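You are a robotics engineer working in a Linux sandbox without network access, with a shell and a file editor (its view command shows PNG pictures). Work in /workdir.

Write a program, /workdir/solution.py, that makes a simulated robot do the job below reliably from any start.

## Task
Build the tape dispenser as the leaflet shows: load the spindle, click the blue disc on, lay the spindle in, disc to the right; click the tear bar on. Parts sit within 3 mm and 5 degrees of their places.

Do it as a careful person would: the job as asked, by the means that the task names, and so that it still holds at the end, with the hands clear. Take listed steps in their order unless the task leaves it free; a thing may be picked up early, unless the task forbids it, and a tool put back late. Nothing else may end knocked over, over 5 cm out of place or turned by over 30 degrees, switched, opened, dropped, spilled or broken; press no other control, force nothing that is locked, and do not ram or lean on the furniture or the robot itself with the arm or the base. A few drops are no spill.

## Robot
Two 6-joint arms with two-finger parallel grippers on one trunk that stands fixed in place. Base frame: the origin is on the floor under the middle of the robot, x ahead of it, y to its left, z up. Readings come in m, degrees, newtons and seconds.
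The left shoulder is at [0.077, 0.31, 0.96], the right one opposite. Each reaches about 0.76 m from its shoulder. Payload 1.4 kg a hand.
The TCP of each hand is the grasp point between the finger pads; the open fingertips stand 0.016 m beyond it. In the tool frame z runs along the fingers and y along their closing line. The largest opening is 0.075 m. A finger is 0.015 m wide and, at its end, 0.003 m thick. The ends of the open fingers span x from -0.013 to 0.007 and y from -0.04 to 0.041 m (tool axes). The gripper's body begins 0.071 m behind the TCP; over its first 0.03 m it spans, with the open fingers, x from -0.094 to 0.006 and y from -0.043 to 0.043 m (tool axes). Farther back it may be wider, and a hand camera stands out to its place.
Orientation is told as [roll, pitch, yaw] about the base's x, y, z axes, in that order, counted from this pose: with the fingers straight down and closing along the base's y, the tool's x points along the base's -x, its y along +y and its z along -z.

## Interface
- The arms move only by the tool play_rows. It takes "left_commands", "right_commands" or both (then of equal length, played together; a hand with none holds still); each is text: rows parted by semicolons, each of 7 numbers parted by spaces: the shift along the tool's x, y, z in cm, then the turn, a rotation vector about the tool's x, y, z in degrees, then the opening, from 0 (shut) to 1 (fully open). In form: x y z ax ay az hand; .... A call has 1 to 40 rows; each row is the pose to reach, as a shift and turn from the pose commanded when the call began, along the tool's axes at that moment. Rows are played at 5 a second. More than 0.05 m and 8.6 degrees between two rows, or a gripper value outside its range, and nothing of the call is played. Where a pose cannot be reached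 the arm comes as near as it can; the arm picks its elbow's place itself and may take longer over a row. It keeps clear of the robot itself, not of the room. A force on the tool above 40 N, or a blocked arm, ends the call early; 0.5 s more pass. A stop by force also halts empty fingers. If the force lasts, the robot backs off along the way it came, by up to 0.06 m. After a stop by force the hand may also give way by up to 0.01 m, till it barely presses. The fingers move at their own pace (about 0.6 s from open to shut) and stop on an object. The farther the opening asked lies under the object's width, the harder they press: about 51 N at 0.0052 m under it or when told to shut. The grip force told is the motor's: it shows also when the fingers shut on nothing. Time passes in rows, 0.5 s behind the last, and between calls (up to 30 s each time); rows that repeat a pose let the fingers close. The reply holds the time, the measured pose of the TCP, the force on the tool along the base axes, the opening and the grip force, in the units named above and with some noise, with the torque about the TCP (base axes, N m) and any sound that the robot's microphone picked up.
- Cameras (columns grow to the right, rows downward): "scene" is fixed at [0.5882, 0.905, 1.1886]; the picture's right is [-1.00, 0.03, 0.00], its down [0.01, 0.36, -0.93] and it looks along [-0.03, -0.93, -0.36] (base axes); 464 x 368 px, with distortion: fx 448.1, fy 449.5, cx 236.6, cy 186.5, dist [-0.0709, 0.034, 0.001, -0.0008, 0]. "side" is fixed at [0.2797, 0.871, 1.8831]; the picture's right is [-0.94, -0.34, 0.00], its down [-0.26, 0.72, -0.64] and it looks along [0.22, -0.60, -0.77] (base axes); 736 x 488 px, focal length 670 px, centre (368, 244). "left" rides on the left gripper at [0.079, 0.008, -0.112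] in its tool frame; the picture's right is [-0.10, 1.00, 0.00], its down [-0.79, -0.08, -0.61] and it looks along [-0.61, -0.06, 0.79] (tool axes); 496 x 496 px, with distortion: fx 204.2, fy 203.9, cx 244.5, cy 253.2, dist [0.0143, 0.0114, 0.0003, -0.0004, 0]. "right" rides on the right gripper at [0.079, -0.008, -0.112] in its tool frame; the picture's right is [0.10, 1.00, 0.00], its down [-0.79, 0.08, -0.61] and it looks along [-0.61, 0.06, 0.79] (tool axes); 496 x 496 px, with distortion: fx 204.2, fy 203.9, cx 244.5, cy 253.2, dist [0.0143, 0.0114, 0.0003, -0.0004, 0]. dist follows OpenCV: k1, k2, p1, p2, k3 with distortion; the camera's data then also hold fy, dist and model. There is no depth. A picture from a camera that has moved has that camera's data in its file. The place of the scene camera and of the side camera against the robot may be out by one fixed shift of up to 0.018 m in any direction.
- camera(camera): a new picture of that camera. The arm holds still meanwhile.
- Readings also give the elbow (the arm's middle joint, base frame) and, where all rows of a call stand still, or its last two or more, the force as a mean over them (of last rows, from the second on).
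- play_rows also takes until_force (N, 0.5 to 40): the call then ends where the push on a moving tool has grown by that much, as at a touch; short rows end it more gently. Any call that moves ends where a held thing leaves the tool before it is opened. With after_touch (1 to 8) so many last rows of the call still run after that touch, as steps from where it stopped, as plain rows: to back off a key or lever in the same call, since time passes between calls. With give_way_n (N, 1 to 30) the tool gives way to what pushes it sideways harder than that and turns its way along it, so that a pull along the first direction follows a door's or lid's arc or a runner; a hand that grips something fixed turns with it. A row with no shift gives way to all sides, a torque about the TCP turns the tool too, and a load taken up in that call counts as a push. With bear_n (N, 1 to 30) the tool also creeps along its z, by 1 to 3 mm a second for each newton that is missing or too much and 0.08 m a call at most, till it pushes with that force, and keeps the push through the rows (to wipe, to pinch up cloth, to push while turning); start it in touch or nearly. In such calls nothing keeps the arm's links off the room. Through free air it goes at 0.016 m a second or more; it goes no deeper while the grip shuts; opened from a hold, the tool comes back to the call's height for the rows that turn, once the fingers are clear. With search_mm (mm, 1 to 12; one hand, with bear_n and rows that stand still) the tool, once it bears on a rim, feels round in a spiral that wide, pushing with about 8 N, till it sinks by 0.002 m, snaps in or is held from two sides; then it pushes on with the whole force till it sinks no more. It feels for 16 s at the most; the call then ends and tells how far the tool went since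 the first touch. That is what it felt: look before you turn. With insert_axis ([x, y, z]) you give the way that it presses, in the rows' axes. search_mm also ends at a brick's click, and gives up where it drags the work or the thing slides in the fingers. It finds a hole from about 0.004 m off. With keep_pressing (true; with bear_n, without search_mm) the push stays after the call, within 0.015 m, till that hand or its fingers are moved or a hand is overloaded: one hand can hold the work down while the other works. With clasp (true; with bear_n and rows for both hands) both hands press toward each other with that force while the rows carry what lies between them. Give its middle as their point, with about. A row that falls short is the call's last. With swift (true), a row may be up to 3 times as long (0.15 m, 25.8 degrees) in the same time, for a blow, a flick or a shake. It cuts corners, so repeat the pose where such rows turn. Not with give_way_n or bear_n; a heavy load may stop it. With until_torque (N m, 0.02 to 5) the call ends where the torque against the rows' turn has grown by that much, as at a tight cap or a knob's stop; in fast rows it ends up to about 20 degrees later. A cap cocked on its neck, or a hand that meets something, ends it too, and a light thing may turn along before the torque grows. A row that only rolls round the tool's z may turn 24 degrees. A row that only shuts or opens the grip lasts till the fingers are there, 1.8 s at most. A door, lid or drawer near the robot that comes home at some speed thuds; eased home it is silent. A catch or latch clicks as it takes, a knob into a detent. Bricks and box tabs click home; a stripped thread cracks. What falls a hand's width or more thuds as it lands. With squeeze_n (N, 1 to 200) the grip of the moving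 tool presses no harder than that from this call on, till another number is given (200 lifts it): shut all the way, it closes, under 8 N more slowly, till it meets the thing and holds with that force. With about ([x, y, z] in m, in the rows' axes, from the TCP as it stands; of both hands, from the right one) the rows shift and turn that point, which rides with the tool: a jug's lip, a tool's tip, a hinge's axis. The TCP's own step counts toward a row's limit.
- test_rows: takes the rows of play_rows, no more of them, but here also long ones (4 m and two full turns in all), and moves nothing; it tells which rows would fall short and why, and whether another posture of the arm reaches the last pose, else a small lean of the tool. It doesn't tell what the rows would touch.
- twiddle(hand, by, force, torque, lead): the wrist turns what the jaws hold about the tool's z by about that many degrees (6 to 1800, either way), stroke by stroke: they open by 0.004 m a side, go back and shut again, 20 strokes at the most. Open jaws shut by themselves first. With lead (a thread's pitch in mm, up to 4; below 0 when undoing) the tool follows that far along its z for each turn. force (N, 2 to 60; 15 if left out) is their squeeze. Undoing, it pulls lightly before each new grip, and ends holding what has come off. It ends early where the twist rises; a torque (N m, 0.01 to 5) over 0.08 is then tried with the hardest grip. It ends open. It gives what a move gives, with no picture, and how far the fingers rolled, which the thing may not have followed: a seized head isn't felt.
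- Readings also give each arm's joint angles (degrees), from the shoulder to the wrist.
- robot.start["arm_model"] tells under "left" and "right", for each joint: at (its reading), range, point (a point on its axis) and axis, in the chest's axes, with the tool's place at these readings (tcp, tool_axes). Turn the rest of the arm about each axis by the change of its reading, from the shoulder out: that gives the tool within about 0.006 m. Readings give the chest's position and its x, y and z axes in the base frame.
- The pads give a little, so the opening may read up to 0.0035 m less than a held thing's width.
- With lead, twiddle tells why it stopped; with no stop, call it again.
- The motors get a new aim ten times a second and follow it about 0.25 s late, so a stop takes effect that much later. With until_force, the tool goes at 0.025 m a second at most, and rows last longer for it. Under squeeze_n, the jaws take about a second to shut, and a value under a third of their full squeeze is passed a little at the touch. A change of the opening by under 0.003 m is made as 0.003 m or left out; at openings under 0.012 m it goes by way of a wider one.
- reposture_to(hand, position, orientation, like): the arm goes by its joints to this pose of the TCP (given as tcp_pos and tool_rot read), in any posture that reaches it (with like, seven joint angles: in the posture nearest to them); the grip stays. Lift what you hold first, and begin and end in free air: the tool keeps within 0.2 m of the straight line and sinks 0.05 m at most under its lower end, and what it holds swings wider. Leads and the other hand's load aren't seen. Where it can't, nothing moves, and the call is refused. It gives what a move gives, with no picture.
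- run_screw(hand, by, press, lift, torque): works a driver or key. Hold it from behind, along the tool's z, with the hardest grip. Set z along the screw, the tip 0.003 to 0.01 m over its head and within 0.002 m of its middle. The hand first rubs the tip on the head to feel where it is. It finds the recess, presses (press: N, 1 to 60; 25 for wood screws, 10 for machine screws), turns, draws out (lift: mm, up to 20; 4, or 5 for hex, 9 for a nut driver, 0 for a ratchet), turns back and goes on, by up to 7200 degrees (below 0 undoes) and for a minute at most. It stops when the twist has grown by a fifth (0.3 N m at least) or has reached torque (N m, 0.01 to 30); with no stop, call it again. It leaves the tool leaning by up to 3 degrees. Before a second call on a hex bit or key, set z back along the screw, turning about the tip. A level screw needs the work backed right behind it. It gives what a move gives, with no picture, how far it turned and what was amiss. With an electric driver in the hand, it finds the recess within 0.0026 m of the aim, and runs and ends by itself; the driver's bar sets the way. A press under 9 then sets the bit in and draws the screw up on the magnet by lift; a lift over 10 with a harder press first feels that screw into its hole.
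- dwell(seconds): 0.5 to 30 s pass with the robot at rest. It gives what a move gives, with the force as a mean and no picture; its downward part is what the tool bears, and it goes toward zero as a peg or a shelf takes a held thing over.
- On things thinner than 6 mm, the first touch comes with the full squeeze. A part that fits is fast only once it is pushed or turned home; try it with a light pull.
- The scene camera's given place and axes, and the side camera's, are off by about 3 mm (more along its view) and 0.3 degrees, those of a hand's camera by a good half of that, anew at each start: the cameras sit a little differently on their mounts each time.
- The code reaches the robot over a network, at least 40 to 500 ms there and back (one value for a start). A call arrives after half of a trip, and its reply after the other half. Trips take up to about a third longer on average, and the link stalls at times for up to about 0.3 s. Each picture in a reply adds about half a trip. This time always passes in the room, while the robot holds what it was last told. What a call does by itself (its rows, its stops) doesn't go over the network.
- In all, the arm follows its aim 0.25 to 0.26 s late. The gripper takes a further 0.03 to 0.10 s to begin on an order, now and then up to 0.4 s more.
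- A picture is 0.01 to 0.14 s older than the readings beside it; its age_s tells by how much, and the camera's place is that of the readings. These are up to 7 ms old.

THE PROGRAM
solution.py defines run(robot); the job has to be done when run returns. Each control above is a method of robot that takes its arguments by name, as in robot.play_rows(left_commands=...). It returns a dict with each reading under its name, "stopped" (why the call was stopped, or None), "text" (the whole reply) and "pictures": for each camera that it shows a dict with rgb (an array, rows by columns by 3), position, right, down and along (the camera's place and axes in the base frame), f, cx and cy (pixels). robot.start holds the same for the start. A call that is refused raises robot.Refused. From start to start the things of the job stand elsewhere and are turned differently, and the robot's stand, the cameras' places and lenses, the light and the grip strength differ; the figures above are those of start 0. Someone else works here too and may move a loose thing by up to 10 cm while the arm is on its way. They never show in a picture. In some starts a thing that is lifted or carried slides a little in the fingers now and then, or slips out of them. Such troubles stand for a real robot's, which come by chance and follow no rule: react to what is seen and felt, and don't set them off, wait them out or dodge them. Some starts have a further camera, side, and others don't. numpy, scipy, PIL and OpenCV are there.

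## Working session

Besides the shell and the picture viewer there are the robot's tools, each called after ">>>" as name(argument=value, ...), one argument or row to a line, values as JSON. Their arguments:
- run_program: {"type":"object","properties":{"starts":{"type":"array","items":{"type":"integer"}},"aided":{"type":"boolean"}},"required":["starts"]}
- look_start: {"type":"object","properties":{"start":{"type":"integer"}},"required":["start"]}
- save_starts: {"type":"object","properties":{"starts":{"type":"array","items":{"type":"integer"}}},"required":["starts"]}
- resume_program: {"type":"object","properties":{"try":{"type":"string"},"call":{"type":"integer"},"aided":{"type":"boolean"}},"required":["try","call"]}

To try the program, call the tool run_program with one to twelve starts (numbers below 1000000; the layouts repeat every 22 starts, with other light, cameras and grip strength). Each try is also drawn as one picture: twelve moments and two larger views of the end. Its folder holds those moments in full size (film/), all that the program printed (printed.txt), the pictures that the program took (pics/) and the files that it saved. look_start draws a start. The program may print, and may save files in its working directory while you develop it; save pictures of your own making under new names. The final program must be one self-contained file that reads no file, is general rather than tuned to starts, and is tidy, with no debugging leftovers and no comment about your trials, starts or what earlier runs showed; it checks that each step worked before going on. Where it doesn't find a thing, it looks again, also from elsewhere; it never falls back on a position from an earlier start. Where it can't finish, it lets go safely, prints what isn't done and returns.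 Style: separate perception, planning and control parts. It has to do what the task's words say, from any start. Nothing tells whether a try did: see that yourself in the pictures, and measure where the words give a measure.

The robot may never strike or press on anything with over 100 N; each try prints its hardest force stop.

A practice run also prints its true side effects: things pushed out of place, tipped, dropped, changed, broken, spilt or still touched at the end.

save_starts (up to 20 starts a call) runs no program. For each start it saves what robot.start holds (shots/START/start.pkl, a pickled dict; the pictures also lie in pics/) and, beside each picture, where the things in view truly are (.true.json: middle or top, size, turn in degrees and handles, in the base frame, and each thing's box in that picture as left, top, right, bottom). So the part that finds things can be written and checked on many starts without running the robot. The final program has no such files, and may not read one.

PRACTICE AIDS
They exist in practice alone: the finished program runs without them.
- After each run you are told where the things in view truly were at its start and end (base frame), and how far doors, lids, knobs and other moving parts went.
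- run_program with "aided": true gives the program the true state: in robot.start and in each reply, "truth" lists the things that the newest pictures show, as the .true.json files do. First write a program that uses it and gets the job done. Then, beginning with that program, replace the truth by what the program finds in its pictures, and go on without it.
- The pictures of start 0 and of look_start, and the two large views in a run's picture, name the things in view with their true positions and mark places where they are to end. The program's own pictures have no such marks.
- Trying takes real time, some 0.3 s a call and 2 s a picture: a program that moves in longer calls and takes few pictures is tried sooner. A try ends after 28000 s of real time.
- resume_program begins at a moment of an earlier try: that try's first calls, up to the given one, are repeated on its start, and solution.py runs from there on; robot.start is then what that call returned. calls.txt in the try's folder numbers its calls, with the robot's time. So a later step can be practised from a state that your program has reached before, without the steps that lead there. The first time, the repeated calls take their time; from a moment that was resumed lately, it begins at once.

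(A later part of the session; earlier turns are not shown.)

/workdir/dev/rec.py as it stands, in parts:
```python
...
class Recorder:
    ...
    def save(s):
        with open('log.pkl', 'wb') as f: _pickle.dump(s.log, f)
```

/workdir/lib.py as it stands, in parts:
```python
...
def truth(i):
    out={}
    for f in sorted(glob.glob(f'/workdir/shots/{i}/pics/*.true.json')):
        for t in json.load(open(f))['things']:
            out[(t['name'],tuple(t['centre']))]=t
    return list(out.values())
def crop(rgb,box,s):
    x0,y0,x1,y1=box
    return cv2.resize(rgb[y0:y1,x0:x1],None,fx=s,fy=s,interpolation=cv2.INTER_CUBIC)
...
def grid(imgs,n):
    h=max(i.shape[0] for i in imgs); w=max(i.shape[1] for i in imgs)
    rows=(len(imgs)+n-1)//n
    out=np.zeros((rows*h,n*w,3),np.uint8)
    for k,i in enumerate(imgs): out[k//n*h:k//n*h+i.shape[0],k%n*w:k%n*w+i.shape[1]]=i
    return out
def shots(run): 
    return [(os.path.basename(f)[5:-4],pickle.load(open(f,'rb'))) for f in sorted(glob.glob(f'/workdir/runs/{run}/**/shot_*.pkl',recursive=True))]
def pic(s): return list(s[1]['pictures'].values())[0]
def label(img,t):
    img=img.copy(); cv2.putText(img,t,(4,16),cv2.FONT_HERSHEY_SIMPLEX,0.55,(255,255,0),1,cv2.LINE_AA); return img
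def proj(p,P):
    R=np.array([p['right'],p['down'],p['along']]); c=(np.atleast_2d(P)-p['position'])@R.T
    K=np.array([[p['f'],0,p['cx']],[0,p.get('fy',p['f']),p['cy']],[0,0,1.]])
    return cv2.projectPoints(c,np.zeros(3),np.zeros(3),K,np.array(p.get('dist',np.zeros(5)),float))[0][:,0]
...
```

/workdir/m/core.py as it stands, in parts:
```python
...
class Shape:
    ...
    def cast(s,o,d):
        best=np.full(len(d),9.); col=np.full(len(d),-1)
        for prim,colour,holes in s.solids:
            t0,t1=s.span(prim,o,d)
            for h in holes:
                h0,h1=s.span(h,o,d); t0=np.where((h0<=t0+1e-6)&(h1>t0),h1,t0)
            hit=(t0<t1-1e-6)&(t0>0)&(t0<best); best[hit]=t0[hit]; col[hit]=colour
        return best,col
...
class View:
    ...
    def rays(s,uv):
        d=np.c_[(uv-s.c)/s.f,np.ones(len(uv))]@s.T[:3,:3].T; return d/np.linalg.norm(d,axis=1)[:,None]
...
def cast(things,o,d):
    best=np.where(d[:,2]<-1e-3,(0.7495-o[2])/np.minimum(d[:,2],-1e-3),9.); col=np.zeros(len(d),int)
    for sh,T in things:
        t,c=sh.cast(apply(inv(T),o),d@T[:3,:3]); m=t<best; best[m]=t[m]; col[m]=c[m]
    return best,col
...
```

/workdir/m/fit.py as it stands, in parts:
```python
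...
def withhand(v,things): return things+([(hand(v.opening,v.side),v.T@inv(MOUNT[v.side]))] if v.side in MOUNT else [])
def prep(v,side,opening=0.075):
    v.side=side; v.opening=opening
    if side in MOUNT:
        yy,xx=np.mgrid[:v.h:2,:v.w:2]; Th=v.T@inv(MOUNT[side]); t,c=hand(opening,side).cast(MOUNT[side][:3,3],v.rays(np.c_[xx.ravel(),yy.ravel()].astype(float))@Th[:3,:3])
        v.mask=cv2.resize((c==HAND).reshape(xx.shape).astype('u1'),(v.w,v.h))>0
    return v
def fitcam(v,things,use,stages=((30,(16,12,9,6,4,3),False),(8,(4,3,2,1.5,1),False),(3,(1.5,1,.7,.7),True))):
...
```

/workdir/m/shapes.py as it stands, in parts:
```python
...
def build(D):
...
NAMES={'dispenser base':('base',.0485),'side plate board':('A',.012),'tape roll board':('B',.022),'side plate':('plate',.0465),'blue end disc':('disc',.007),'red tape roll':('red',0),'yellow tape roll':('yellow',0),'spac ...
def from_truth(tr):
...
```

View /workdir/v/a.png

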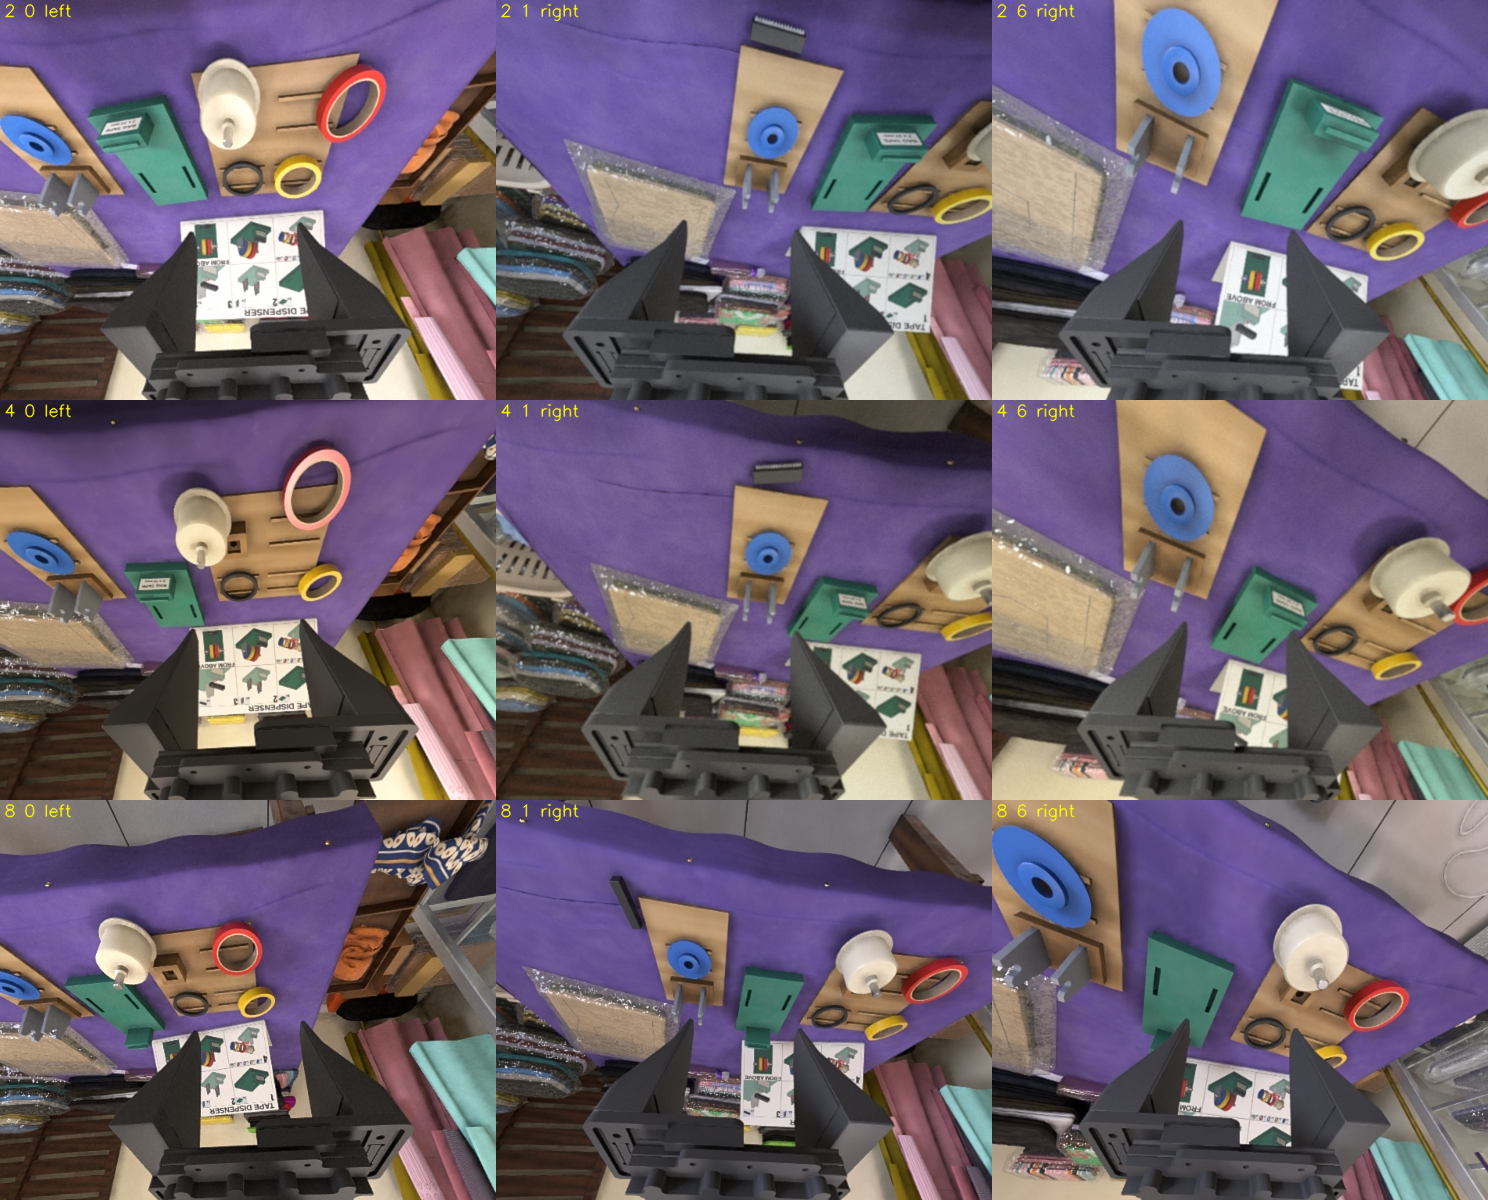

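>>> run_program(
  starts=[12,13,14,15,16,17,18,19,20,21],
  aided=true,
)

```text
start 12: the program ran to its end; ended at 24 s after 16 calls; force stops 0; side effects: none; picture: runs/008_start12/film.png
truly, at the start (base frame, m): dispenser base middle [0.474, 0.025, 0.798], turned 78.0 degrees; side plate middle [0.552, -0.136, 0.804], turned -91.0 degrees; side plate middle [0.55, -0.192, 0.804], turned -91.0 degrees; tape spindle middle [0.433, 0.199, 0.827], turned -89.0 degrees; red tape roll middle [0.391, 0.317, 0.776], turned -106.0 degrees; yellow tape roll middle [0.573, 0.381, 0.774], turned -4.0 degrees; spacer ring middle [0.558, 0.202, 0.771], turned -89.0 degrees; blue end disc middle [0.461, -0.162, 0.773], turned -91.0 degrees; tear bar middle [0.392, -0.245, 0.764], turned -92.0 degrees; tape roll board middle [0.492, 0.26, 0.772], turned -89.0 degrees
truly, at the end (base frame, m): dispenser base middle [0.474, 0.025, 0.798], turned 78.0 degrees; side plate middle [0.552, -0.136, 0.804], turned -91.0 degrees; side plate middle [0.55, -0.192, 0.804], turned -91.0 degrees; tape spindle middle [0.433, 0.199, 0.827], turned -89.0 degrees; red tape roll middle [0.391, 0.317, 0.776], turned -106.0 degrees; yellow tape roll middle [0.573, 0.381, 0.774], turned -4.0 degrees; spacer ring middle [0.558, 0.202, 0.771], turned -89.0 degrees; blue end disc middle [0.461, -0.162, 0.773], turned -91.0 degrees; tear bar middle [0.392, -0.245, 0.764], turned -92.0 degrees; tape roll board middle [0.492, 0.26, 0.772], turned -89.0 degrees; side plate board middle [0.481, -0.162, 0.762], turned -91.0 degrees

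start 13: the program ran to its end; ended at 21 s after 16 calls; force stops 0; side effects: none; picture: runs/008_start13/film.png
truly, at the start (base frame, m): dispenser base middle [0.528, 0.022, 0.798], turned -109.0 degrees; side plate middle [0.535, -0.142, 0.804], turned -90.0 degrees; side plate middle [0.535, -0.198, 0.804], turned -90.0 degrees; tape spindle middle [0.44, 0.2, 0.827], turned -90.0 degrees; red tape roll middle [0.36, 0.328, 0.768], turned -134.0 degrees; yellow tape roll middle [0.517, 0.352, 0.774], turned 58.0 degrees; spacer ring middle [0.565, 0.2, 0.771], turned -90.0 degrees; blue end disc middle [0.445, -0.17, 0.773], turned -90.0 degrees; tear bar middle [0.347, -0.208, 0.765], turned 168.0 degrees; tape roll board middle [0.5, 0.26, 0.772], turned -90.0 degrees; side plate board middle [0.465, -0.17, 0.762], turned -90.0 degrees
truly, at the end (base frame, m): dispenser base middle [0.528, 0.022, 0.798], turned -109.0 degrees; side plate middle [0.535, -0.142, 0.804], turned -90.0 degrees; side plate middle [0.535, -0.198, 0.804], turned -90.0 degrees; tape spindle middle [0.44, 0.2, 0.827], turned -90.0 degrees; red tape roll middle [0.36, 0.328, 0.768], turned -134.0 degrees; yellow tape roll middle [0.517, 0.352, 0.774], turned 58.0 degrees; spacer ring middle [0.565, 0.2, 0.771], turned -90.0 degrees; blue end disc middle [0.445, -0.17, 0.773], turned -90.0 degrees; tear bar middle [0.347, -0.208, 0.765], turned 168.0 degrees; tape roll board middle [0.5, 0.26, 0.772], turned -90.0 degrees; side plate board middle [0.465, -0.17, 0.762], turned -90.0 degrees

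start 14: the program ran to its end; ended at 22 s after 16 calls; force stops 0; side effects: none; picture: runs/008_start14/film.png
truly, at the start (base frame, m): dispenser base middle [0.452, -0.024, 0.798], turned -83.0 degrees; side plate middle [0.485, -0.192, 0.804], turned -90.0 degrees; side plate middle [0.485, -0.248, 0.804], turned -90.0 degrees; tape spindle middle [0.39, 0.15, 0.827], turned -90.0 degrees; red tape roll middle [0.359, 0.317, 0.771], turned 44.0 degrees; yellow tape roll middle [0.512, 0.34, 0.772], turned -163.0 degrees; spacer ring middle [0.515, 0.15, 0.771], turned -90.0 degrees; blue end disc middle [0.378, -0.283, 0.768], turned -7.0 degrees; tear bar middle [0.325, -0.178, 0.765], turned -94.0 degrees; tape roll board middle [0.45, 0.21, 0.772], turned -90.0 degrees; side plate board middle [0.415, -0.22, 0.762], turned -90.0 degrees
truly, at the end (base frame, m): dispenser base middle [0.452, -0.024, 0.798], turned -83.0 degrees; side plate middle [0.485, -0.192, 0.804], turned -90.0 degrees; side plate middle [0.485, -0.248, 0.804], turned -90.0 degrees; tape spindle middle [0.39, 0.15, 0.827], turned -90.0 degrees; red tape roll middle [0.359, 0.317, 0.771], turned 44.0 degrees; yellow tape roll middle [0.512, 0.34, 0.772], turned -163.0 degrees; spacer ring middle [0.515, 0.15, 0.771], turned -90.0 degrees; blue end disc middle [0.378, -0.283, 0.768], turned -7.0 degrees; tear bar middle [0.325, -0.178, 0.765], turned -94.0 degrees; side plate board middle [0.415, -0.22, 0.762], turned -90.0 degrees; tape roll board middle [0.45, 0.21, 0.772], turned -90.0 degrees

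start 15: the program ran to its end; ended at 21 s after 16 calls; force stops 0; side effects: none; picture: runs/008_start15/film.png
truly, at the start (base frame, m): dispenser base middle [0.457, -0.067, 0.798], turned 95.0 degrees; side plate middle [0.478, -0.236, 0.804], turned -89.0 degrees; side plate middle [0.479, -0.292, 0.804], turned -89.0 degrees; tape spindle middle [0.336, 0.085, 0.827], turned -113.0 degrees; red tape roll middle [0.305, 0.239, 0.768], turned -147.0 degrees; yellow tape roll middle [0.471, 0.251, 0.774], turned 173.0 degrees; spacer ring middle [0.509, 0.099, 0.771], turned -92.0 degrees; blue end disc middle [0.388, -0.266, 0.773], turned -89.0 degrees; tear bar middle [0.302, -0.347, 0.765], turned 78.0 degrees; side plate board middle [0.408, -0.265, 0.762], turned -89.0 degrees; tape roll board middle [0.446, 0.161, 0.772], turned -92.0 degrees
truly, at the end (base frame, m): dispenser base middle [0.457, -0.067, 0.798], turned 95.0 degrees; side plate middle [0.478, -0.236, 0.804], turned -89.0 degrees; side plate middle [0.479, -0.292, 0.804], turned -89.0 degrees; tape spindle middle [0.336, 0.085, 0.827], turned -113.0 degrees; red tape roll middle [0.305, 0.239, 0.768], turned -147.0 degrees; yellow tape roll middle [0.471, 0.251, 0.774], turned 173.0 degrees; spacer ring middle [0.509, 0.099, 0.771], turned -92.0 degrees; blue end disc middle [0.388, -0.266, 0.773], turned -89.0 degrees; tear bar middle [0.302, -0.347, 0.765], turned 78.0 degrees; side plate board middle [0.408, -0.265, 0.762], turned -89.0 degrees; tape roll board middle [0.446, 0.161, 0.772], turned -92.0 degrees

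start 16: the program ran to its end; ended at 22 s after 16 calls; force stops 0; side effects: none; picture: runs/008_start16/film.png
truly, at the start (base frame, m): dispenser base middle [0.555, 0.074, 0.798], turned -104.0 degrees; side plate middle [0.537, -0.086, 0.804], turned -90.0 degrees; side plate middle [0.537, -0.142, 0.804], turned -90.0 degrees; tape spindle middle [0.44, 0.25, 0.827], turned -90.0 degrees; red tape roll middle [0.405, 0.448, 0.771], turned -59.0 degrees; yellow tape roll middle [0.588, 0.436, 0.772], turned 14.0 degrees; spacer ring middle [0.565, 0.25, 0.771], turned -90.0 degrees; blue end disc middle [0.447, -0.114, 0.773], turned -90.0 degrees; tear bar middle [0.34, -0.152, 0.764], turned 165.0 degrees; tape roll board middle [0.5, 0.31, 0.772], turned -90.0 degrees; side plate board middle [0.467, -0.114, 0.762], turned -90.0 degrees
truly, at the end (base frame, m): dispenser base middle [0.555, 0.074, 0.798], turned -104.0 degrees; side plate middle [0.537, -0.086, 0.804], turned -90.0 degrees; side plate middle [0.537, -0.142, 0.804], turned -90.0 degrees; tape spindle middle [0.44, 0.25, 0.827], turned -90.0 degrees; red tape roll middle [0.405, 0.448, 0.771], turned -59.0 degrees; yellow tape roll middle [0.588, 0.436, 0.772], turned 14.0 degrees; spacer ring middle [0.565, 0.25, 0.771], turned -90.0 degrees; blue end disc middle [0.447, -0.114, 0.773], turned -90.0 degrees; tear bar middle [0.34, -0.152, 0.764], turned 165.0 degrees; tape roll board middle [0.5, 0.31, 0.772], turned -90.0 degrees

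start 17: the program ran to its end; ended at 18 s after 16 calls; force stops 0; side effects: none; picture: runs/008_start17/film.png
truly, at the start (base frame, m): dispenser base middle [0.513, -0.044, 0.798], turned -92.0 degrees; side plate middle [0.485, -0.192, 0.804], turned -90.0 degrees; side plate middle [0.485, -0.248, 0.804], turned -90.0 degrees; tape spindle middle [0.336, 0.124, 0.827], turned 97.0 degrees; red tape roll middle [0.368, 0.361, 0.771], turned -88.0 degrees; yellow tape roll middle [0.514, 0.325, 0.773], turned -41.0 degrees; spacer ring middle [0.516, 0.151, 0.771], turned -92.0 degrees; blue end disc middle [0.395, -0.22, 0.773], turned -90.0 degrees; tear bar middle [0.316, -0.294, 0.765], turned -85.0 degrees; side plate board middle [0.415, -0.22, 0.762], turned -90.0 degrees; tape roll board middle [0.453, 0.213, 0.772], turned -92.0 degrees
truly, at the end (base frame, m): dispenser base middle [0.513, -0.044, 0.798], turned -92.0 degrees; side plate middle [0.485, -0.192, 0.804], turned -90.0 degrees; side plate middle [0.485, -0.248, 0.804], turned -90.0 degrees; tape spindle middle [0.336, 0.124, 0.827], turned 97.0 degrees; red tape roll middle [0.368, 0.361, 0.771], turned -88.0 degrees; yellow tape roll middle [0.514, 0.325, 0.773], turned -41.0 degrees; spacer ring middle [0.516, 0.151, 0.771], turned -92.0 degrees; blue end disc middle [0.395, -0.22, 0.773], turned -90.0 degrees; tear bar middle [0.316, -0.294, 0.765], turned -85.0 degrees; side plate board middle [0.415, -0.22, 0.762], turned -90.0 degrees; tape roll board middle [0.453, 0.213, 0.772], turned -92.0 degrees

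start 18: the program ran to its end; ended at 27 s after 16 calls; force stops 0; side effects: none; picture: runs/008_start18/film.png
truly, at the start (base frame, m): dispenser base middle [0.567, 0.003, 0.798], turned -96.0 degrees; side plate middle [0.535, -0.142, 0.804], turned -90.0 degrees; side plate middle [0.535, -0.198, 0.804], turned -90.0 degrees; tape spindle middle [0.421, 0.157, 0.827], turned 8.0 degrees; red tape roll middle [0.374, 0.28, 0.771], turned -95.0 degrees; yellow tape roll middle [0.553, 0.406, 0.771], turned 72.0 degrees; spacer ring middle [0.565, 0.2, 0.771], turned -90.0 degrees; blue end disc middle [0.445, -0.17, 0.773], turned -90.0 degrees; tear bar middle [0.369, -0.239, 0.765], turned 106.0 degrees; tape roll board middle [0.5, 0.26, 0.772], turned -90.0 degrees; side plate board middle [0.465, -0.17, 0.762], turned -90.0 degrees
truly, at the end (base frame, m): dispenser base middle [0.567, 0.003, 0.798], turned -96.0 degrees; side plate middle [0.535, -0.142, 0.804], turned -90.0 degrees; side plate middle [0.535, -0.198, 0.804], turned -90.0 degrees; tape spindle middle [0.421, 0.157, 0.827], turned 8.0 degrees; red tape roll middle [0.374, 0.28, 0.771], turned -95.0 degrees; yellow tape roll middle [0.553, 0.406, 0.771], turned 72.0 degrees; spacer ring middle [0.565, 0.2, 0.771], turned -90.0 degrees; blue end disc middle [0.445, -0.17, 0.773], turned -90.0 degrees; tear bar middle [0.369, -0.239, 0.765], turned 106.0 degrees; tape roll board middle [0.5, 0.26, 0.772], turned -90.0 degrees; side plate board middle [0.465, -0.17, 0.762], turned -90.0 degrees

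start 19: the program ran to its end; ended at 25 s after 16 calls; force stops 0; side effects: none; picture: runs/008_start19/film.png
truly, at the start (base frame, m): dispenser base middle [0.475, -0.131, 0.798], turned -90.0 degrees; side plate middle [0.435, -0.292, 0.804], turned -90.0 degrees; side plate middle [0.435, -0.348, 0.804], turned -90.0 degrees; tape spindle middle [0.311, 0.054, 0.827], turned -92.0 degrees; red tape roll middle [0.309, 0.262, 0.771], turned 20.0 degrees; yellow tape roll middle [0.441, 0.169, 0.778], turned -92.0 degrees; spacer ring middle [0.436, 0.049, 0.771], turned -92.0 degrees; blue end disc middle [0.345, -0.32, 0.773], turned -90.0 degrees; tear bar middle [0.236, -0.319, 0.764], turned 145.0 degrees; tape roll board middle [0.373, 0.111, 0.772], turned -92.0 degrees; side plate board middle [0.365, -0.32, 0.762], turned -90.0 degrees
truly, at the end (base frame, m): dispenser base middle [0.475, -0.131, 0.798], turned -90.0 degrees; side plate middle [0.435, -0.292, 0.804], turned -90.0 degrees; side plate middle [0.435, -0.348, 0.804], turned -90.0 degrees; tape spindle middle [0.311, 0.054, 0.827], turned -92.0 degrees; red tape roll middle [0.309, 0.262, 0.771], turned 20.0 degrees; yellow tape roll middle [0.441, 0.169, 0.778], turned -92.0 degrees; spacer ring middle [0.436, 0.049, 0.771], turned -92.0 degrees; blue end disc middle [0.345, -0.32, 0.773], turned -90.0 degrees; tear bar middle [0.236, -0.319, 0.764], turned 145.0 degrees; side plate board middle [0.365, -0.32, 0.762], turned -90.0 degrees; tape roll board middle [0.373, 0.111, 0.772], turned -92.0 degrees

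start 20: the program ran to its end; ended at 18 s after 16 calls; force stops 0; side effects: none; picture: runs/008_start20/film.png
truly, at the start (base frame, m): dispenser base middle [0.453, -0.121, 0.798], turned -76.0 degrees; side plate middle [0.535, -0.292, 0.804], turned -90.0 degrees; side plate middle [0.535, -0.348, 0.804], turned -90.0 degrees; tape spindle middle [0.39, 0.051, 0.827], turned -70.0 degrees; red tape roll middle [0.355, 0.204, 0.767], turned -175.0 degrees; yellow tape roll middle [0.587, 0.194, 0.776], turned 135.0 degrees; spacer ring middle [0.565, 0.05, 0.771], turned -90.0 degrees; blue end disc middle [0.445, -0.32, 0.773], turned -90.0 degrees; tear bar middle [0.52, -0.224, 0.759], turned 172.0 degrees; side plate board middle [0.465, -0.32, 0.762], turned -90.0 degrees; tape roll board middle [0.5, 0.11, 0.772], turned -90.0 degrees
truly, at the end (base frame, m): dispenser base middle [0.453, -0.121, 0.798], turned -76.0 degrees; side plate middle [0.535, -0.292, 0.804], turned -90.0 degrees; side plate middle [0.535, -0.348, 0.804], turned -90.0 degrees; tape spindle middle [0.39, 0.051, 0.827], turned -70.0 degrees; red tape roll middle [0.355, 0.204, 0.767], turned -175.0 degrees; yellow tape roll middle [0.587, 0.194, 0.776], turned 135.0 degrees; spacer ring middle [0.565, 0.05, 0.771], turned -90.0 degrees; blue end disc middle [0.445, -0.32, 0.773], turned -90.0 degrees; tear bar middle [0.52, -0.224, 0.759], turned 172.0 degrees; side plate board middle [0.465, -0.32, 0.762], turned -90.0 degrees

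start 21: the program ran to its end; ended at 25 s after 16 calls; force stops 0; side effects: none; picture: runs/008_start21/film.png
truly, at the start (base frame, m): dispenser base middle [0.473, 0.038, 0.798], turned -81.0 degrees; side plate middle [0.435, -0.142, 0.804], turned -90.0 degrees; side plate middle [0.435, -0.198, 0.804], turned -90.0 degrees; tape spindle middle [0.283, 0.16, 0.827], turned -99.0 degrees; red tape roll middle [0.293, 0.296, 0.774], turned 118.0 degrees; yellow tape roll middle [0.475, 0.403, 0.771], turned -28.0 degrees; spacer ring middle [0.465, 0.2, 0.771], turned -90.0 degrees; blue end disc middle [0.256, -0.222, 0.765], turned 146.0 degrees; tear bar middle [0.237, -0.082, 0.759], turned -147.0 degrees; tape roll board middle [0.4, 0.26, 0.772], turned -90.0 degrees; side plate board middle [0.365, -0.17, 0.762], turned -90.0 degrees
truly, at the end (base frame, m): dispenser base middle [0.473, 0.038, 0.798], turned -81.0 degrees; side plate middle [0.435, -0.142, 0.804], turned -90.0 degrees; side plate middle [0.435, -0.198, 0.804], turned -90.0 degrees; tape spindle middle [0.283, 0.16, 0.827], turned -99.0 degrees; red tape roll middle [0.293, 0.296, 0.774], turned 118.0 degrees; yellow tape roll middle [0.475, 0.403, 0.771], turned -28.0 degrees; spacer ring middle [0.465, 0.2, 0.771], turned -90.0 degrees; blue end disc middle [0.256, -0.222, 0.765], turned 146.0 degrees; tear bar middle [0.237, -0.082, 0.759], turned -147.0 degrees; tape roll board middle [0.4, 0.26, 0.772], turned -90.0 degrees; side plate board middle [0.365, -0.17, 0.762], turned -90.0 degrees
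```

```bash
cd /workdir/m; cat > col1.py <<'EOF'
from fit import *
import glob
out={}
for i in range(22):
    L=pickle.load(open(glob.glob(f'../runs/00[78]_start{i}/log.pkl')[0],'rb')); tr=truth(i); th=from_truth(tr); S=build(D)
    tl=[t['tilt'] for t in tr if t['name'] in NAMES]
    things=[(S[n],T) for n,T in th]; use=[k for k,(n,_) in enumerate(th) if tl[k]==0 and n not in('bar',)]
    P=[list(r['pictures'].items())[0] for n,k,r in L if n=='camera']
    for j in (0,1,4,6):
        side,p=P[j]; v=prep(View(p,f'{i}_{j}'),side); q=fitcam(v,things,use)
        yy,xx=np.mgrid[:v.h:2,:v.w:2]; d=v.rays(np.c_[xx.ravel(),yy.ravel()].astype(float)); t,c=cast(withhand(v,things),v.T[:3,3],d)
        W=v.T[:3,3]+d*t[:,None]; c[(c==0)&~((W[:,0]>0.25)&(W[:,0]<0.56)&(W[:,1]>-0.3)&(W[:,1]<0.42))]=-1
        c=c.reshape(xx.shape); rgb=cv2.GaussianBlur(v.rgb,(0,0),0.6)[::2,::2]; o={}
        for k in range(11):
            m=cv2.erode((c==k).astype('u1'),np.ones((3,3) if k in(CLOTH,WOOD,GREEN,HAND,CREAM,BLUE) else (2,2)))>0
            if m.sum()>3: o[k]=rgb[m][:: max(1,m.sum()//400)]
        out[i,j]=(side,q,v.T,o); print(i,j,np.round(q,2),np.round(np.median(o[0],0)),end=' | ')
    print()
pickle.dump(out,open('col1.pkl','wb'))
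EOF
time python col1.py 2>&1 | cut -c1-200
```

```text
0 0 [0.75 0.36] [ 83.  68. 127.] | 0 1 [0.78 0.34] [ 90.  73. 134.] | 0 4 [0.75 0.37] [ 91.  76. 137.] | 0 6 [0.78 0.37] [ 95.  78. 140.] | 
1 0 [0.7  0.41] [ 94.  81. 150.] | 1 1 [0.74 0.37] [108.  85. 148.] | 1 4 [0.71 0.4 ] [102.  89. 166.] | 1 6 [0.76 0.37] [105.  83. 144.] | 
2 0 [0.76 0.37] [105.  84. 149.] | 2 1 [0.72 0.44] [ 95.  79. 142.] | 2 4 [0.74 0.38] [116.  94. 165.] | 2 6 [0.75 0.38] [102.  84. 154.] | 
3 0 [0.76 0.34] [ 90.  71. 125.] | 3 1 [0.78 0.36] [ 88.  73. 128.] | 3 4 [0.77 0.34] [103.  81. 142.] | 3 6 [0.76 0.35] [ 88.  73. 129.] | 
4 0 [0.7  0.32] [105.  80. 128.] | 4 1 [0.7  0.43] [ 99.  78. 129.] | 4 4 [0.73 0.35] [100.  77. 125.] | 4 6 [0.73 0.41] [ 98.  78. 127.] | 
5 0 [0.78 0.3 ] [ 90.  71. 127.] | 5 1 [0.71 0.44] [112.  93. 173.] | 5 4 [0.78 0.34] [ 84.  67. 125.] | 5 6 [0.74 0.38] [ 86.  71. 133.] | 
6 0 [0.76 0.36] [ 94.  76. 136.] | 6 1 [0.71 0.47] [105.  86. 152.] | 6 4 [0.78 0.38] [105.  86. 145.] | 6 6 [0.71 0.5 ] [105.  86. 152.] | 
7 0 [0.69 0.42] [ 83.  65. 113.] | 7 1 [0.71 0.42] [ 96.  75. 129.] | 7 4 [0.72 0.4 ] [ 74.  57. 100.] | 7 6 [0.71 0.42] [ 78.  62. 107.] | 
8 0 [0.71 0.41] [101.  78. 135.] | 8 1 [0.73 0.47] [ 95.  74. 132.] | 8 4 [0.74 0.4 ] [107.  84. 140.] | 8 6 [0.73 0.45] [ 99.  79. 137.] | 
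9 0 [0.71 0.43] [103.  81. 142.] | 9 1 [0.63 0.52] [ 93.  69. 119.] | 9 4 [0.76 0.34] [111.  88. 152.] | 9 6 [0.66 0.4 ] [ 96.  71. 122.] | 
10 0 [0.77 0.31] [108.  85. 152.] | 10 1 [0.77 0.32] [ 95.  81. 152.] | 10 4 [0.78 0.32] [100.  80. 144.] | 10 6 [0.78 0.32] [ 88.  76. 142.] | 
11 0 [0.76 0.33] [ 82.  66. 114.] | 11 1 [0.72 0.4 ] [ 90.  72. 125.] | 11 4 [0.77 0.38] [ 83.  68. 117.] | 11 6 [0.73 0.43] [ 88.  71. 122.] | 
12 0 [0.68 0.41] [ 81.  70. 118.] | 12 1 [0.64 0.44] [ 78.  65. 119.] | 12 4 [0.72 0.41] [ 85.  74. 133.] | 12 6 [0.65 0.43] [ 84.  71. 126.] | 
13 0 [0.75 0.37] [100.  79. 136.] | 13 1 [0.73 0.42] [ 92.  79. 144.] | 13 4 [0.77 0.37] [ 91.  73. 126.] | 13 6 [0.73 0.43] [ 89.  76. 136.] | 
14 0 [0.76 0.32] [ 95.  77. 134.] | 14 1 [0.73 0.35] [ 96.  75. 128.] | 14 4 [0.75 0.33] [ 76.  61. 108.] | 14 6 [0.74 0.36] [ 94.  73. 124.] | 
15 0 [0.74 0.35] [103.  79. 143.] | 15 1 [0.75 0.38] [ 83.  66. 124.] | 15 4 [0.77 0.36] [109.  84. 151.] | 15 6 [0.75 0.4 ] [ 78.  62. 117.] | 
16 0 [0.75 0.36] [ 99.  79. 142.] | 16 1 [0.73 0.42] [112.  93. 169.] | 16 4 [0.77 0.4 ] [104.  83. 141.] | 16 6 [0.75 0.46] [114.  95. 170.] | 
17 0 [0.73 0.42] [100.  82. 146.] | 17 1 [0.76 0.36] [ 86.  69. 130.] | 17 4 [0.73 0.42] [ 92.  75. 133.] | 17 6 [0.77 0.36] [ 88.  72. 132.] | 
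18 0 [0.77 0.31] [ 87.  69. 119.] | 18 1 [0.75 0.36] [ 86.  68. 122.] | 18 4 [0.77 0.33] [ 87.  71. 116.] | 18 6 [0.78 0.36] [ 95.  77. 133.] | 
19 0 [0.67 0.44] [109.  83. 144.] | 19 1 [0.78 0.33] [104.  84. 146.] | 19 4 [0.69 0.44] [109.  83. 143.] | 19 6 [0.76 0.36] [ 97.  78. 136.] | 
20 0 [0.72 0.43] [100.  83. 143.] | 20 1 [0.74 0.39] [ 86.  72. 130.] | 20 4 [0.74 0.4 ] [101.  81. 142.] | 20 6 [0.74 0.43] [101.  85. 148.] | 
21 0 [0.76 0.3 ] [101.  76. 131.] | 21 1 [0.76 0.32] [ 98.  75. 129.] | 21 4 [0.77 0.28] [105.  79. 135.] | 21 6 [0.77 0.34] [ 97.  74. 128.] | 
real	0m59.198s
user	1m36.970s
sys	0m0.501s
```

```bash
cd /workdir/m; cat > col2.py <<'EOF'
from fit import *
np.set_printoptions(precision=2,suppress=True,linewidth=200)
O=pickle.load(open('col1.pkl','rb')); N='cloth wood green blue red yellow cream black grey steel hand'.split()
cols=[(150,80,255),(200,140,60),(0,200,100),(0,100,255),(255,0,0),(255,255,0),(255,255,220),(255,0,255),(0,255,255),(255,150,150),(120,120,120)]
ims=[]
for norm in (0,1):
    A=np.zeros((700,700,3),'u1'); B=A.copy()
    for k in range(11):
        F=[]
        for key,(side,q,T,o) in O.items():
            if k in o:
                c=o[k]*(np.array([96,78,136.])/np.median(o[0],0) if norm else 1); l=np.log(np.maximum(c,0)+6); F.append(np.c_[l[:,0]-l[:,1],l[:,2]-l[:,1],l[:,1]])
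        F=np.concatenate(F); print(N[k],len(F),np.percentile(F,[10,50,90],axis=0).T.ravel())
        for f in F[np.random.permutation(len(F))[:2500]]:
            cv2.circle(A,(int(300+f[0]*230),int(250-f[1]*300)),0,cols[k]); 
            if abs(f[0])<.3 and k!=10: cv2.circle(B,(int((f[2]-2.8)*240),int(350-f[1]*500)),0,cols[k])
    ims+=[A,B]
save('a',grid(ims,2))
EOF
python col2.py
```

```text
cloth 36272 [0.14 0.2  0.25 0.46 0.54 0.6  4.1  4.4  4.6 ]
wood 38558 [ 0.15  0.21  0.26 -0.36 -0.28 -0.21  4.36  4.84  5.09]
green 43750 [-0.63 -0.53 -0.45 -0.19 -0.12 -0.06  4.24  4.81  5.  ]
blue 29156 [-0.53 -0.43 -0.28  0.43  0.51  0.59  4.35  4.66  4.87]
red 16123 [ 0.3   0.98  1.28 -0.3  -0.08  0.17  3.54  4.25  5.03]
yellow 12172 [ 0.14  0.24  0.34 -1.71 -1.33 -0.69  4.46  4.91  5.38]
cream 44797 [ 0.01  0.06  0.11 -0.18 -0.12 -0.06  4.89  5.23  5.48]
black 17865 [-0.03  0.05  0.15 -0.13 -0.    0.15  3.78  4.29  4.61]
grey 25261 [-0.03  0.02  0.08 -0.05  0.01  0.1   4.24  4.57  5.  ]
steel 3105 [-0.    0.05  0.11 -0.17 -0.07  0.02  4.68  4.99  5.43]
hand 35860 [-0.02  0.04  0.11 -0.14 -0.03  0.07  3.67  4.11  5.3 ]
cloth 36272 [0.17 0.19 0.21 0.47 0.53 0.57 4.15 4.43 4.56]
wood 38558 [ 0.16  0.2   0.24 -0.36 -0.3  -0.23  4.4   4.87  5.09]
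green 43750 [-0.63 -0.54 -0.47 -0.18 -0.14 -0.08  4.27  4.85  4.98]
blue 29156 [-0.53 -0.43 -0.3   0.42  0.5   0.57  4.39  4.68  4.85]
red 16123 [ 0.28  0.98  1.29 -0.31 -0.08  0.16  3.59  4.28  5.05]
yellow 12172 [ 0.14  0.24  0.31 -1.72 -1.34 -0.71  4.52  4.91  5.34]
cream 44797 [ 0.02  0.05  0.08 -0.17 -0.14 -0.08  4.94  5.26  5.46]
black 17865 [-0.01  0.03  0.13 -0.14 -0.01  0.13  3.79  4.29  4.61]
grey 25261 [-0.03  0.    0.05 -0.05  0.    0.08  4.29  4.58  5.02]
steel 3105 [-0.01  0.04  0.08 -0.16 -0.08  0.01  4.7   5.02  5.4 ]
hand 35860 [-0.01  0.03  0.08 -0.15 -0.04  0.05  3.7   4.13  5.33]
```

View /workdir/v/a.png

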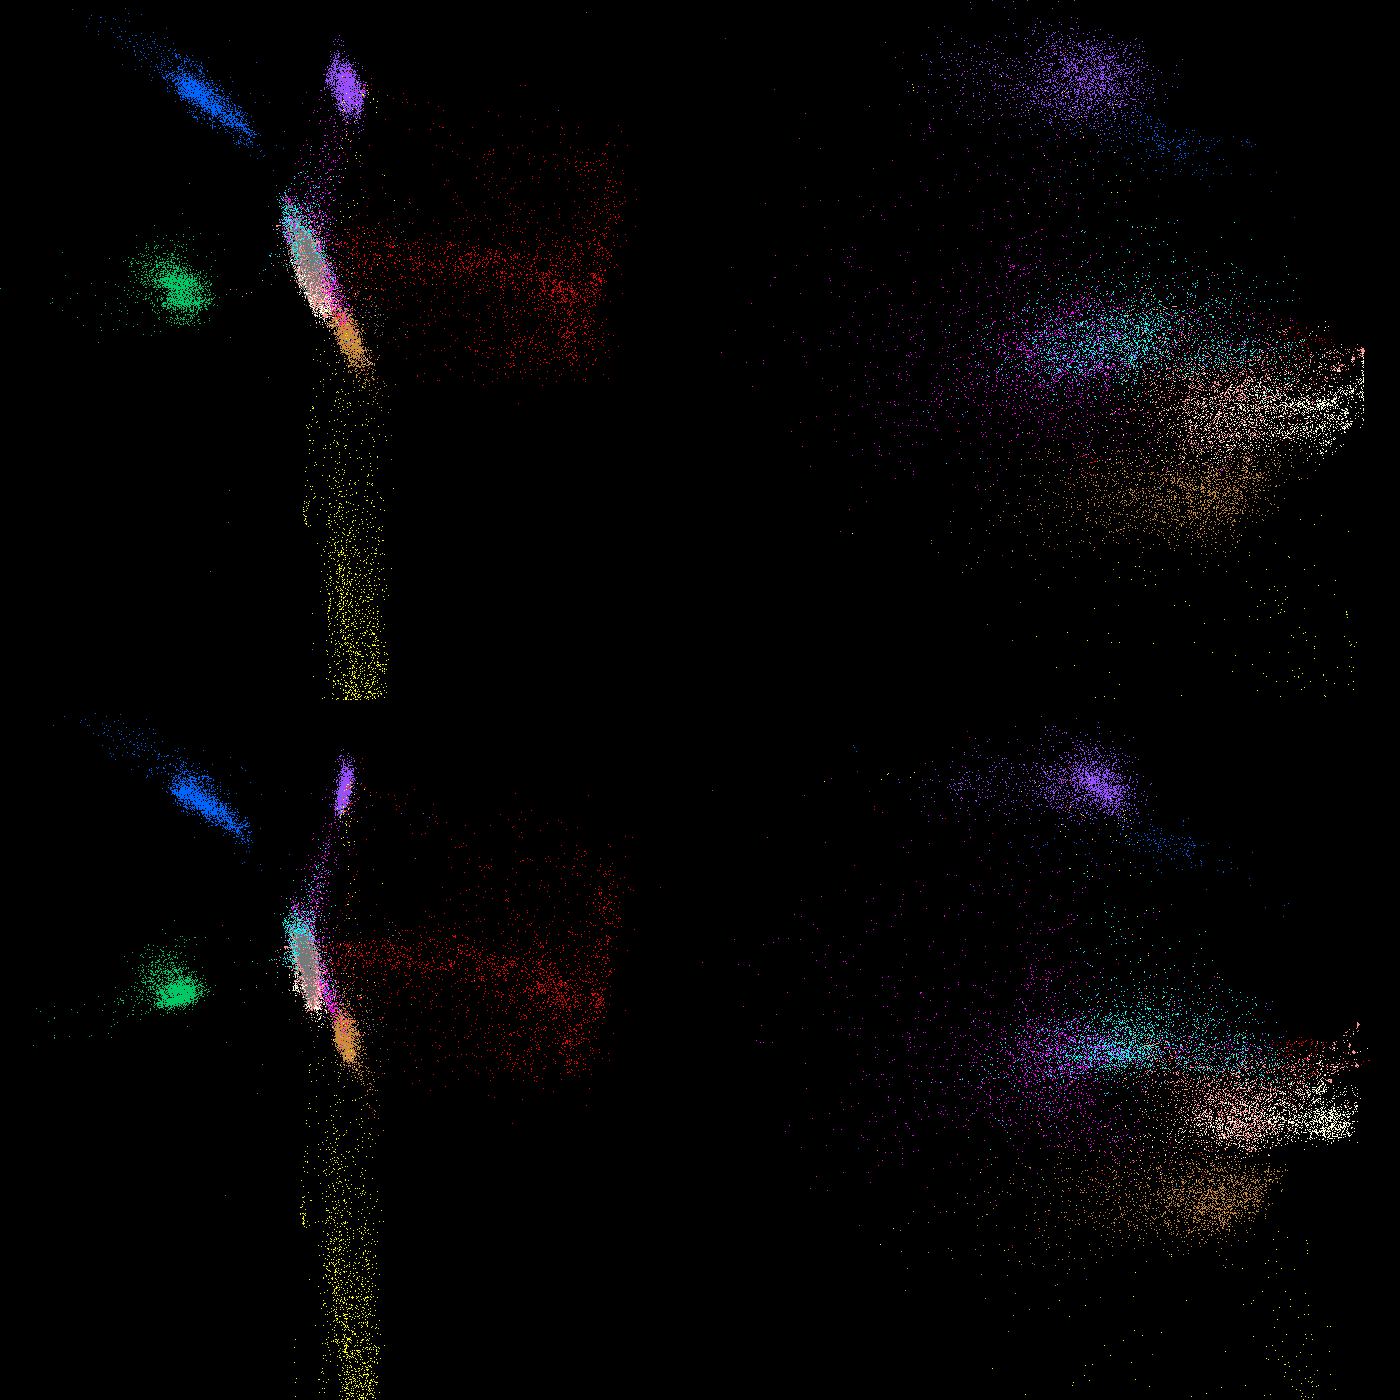

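```bash
cd /workdir; python -c "
from lib import *
ims=[]
for run,i,name,n in (('005_start2',2,'tear bar',8),('004_start0',0,'tear bar',4)):
    c=np.array(T(i,name)[0]['centre']); L=[]
    for s in shots(run):
        p=pic(s)
        if 'right' not in s[0]: continue
        uv=proj(p,c)[0]; d=np.linalg.norm(c-p['position'])
        if 60<uv[0]<440 and 40<uv[1]<270 and (c-p['position'])@p['along']>0: L.append((d,s[0],uv,p))
    L.sort(key=lambda x:x[0])
    for d,nm,uv,p in L[:n]:
        x,y=np.clip(uv,70,420).astype(int); ims.append(label(np.clip(crop(p['rgb'],(x-70,y-60,x+70,y+60),2.7)*1.5,0,255).astype('u1'),nm+' %.2f'%d))
save('a',grid(ims,4))
"
```

```text
(no output)
```

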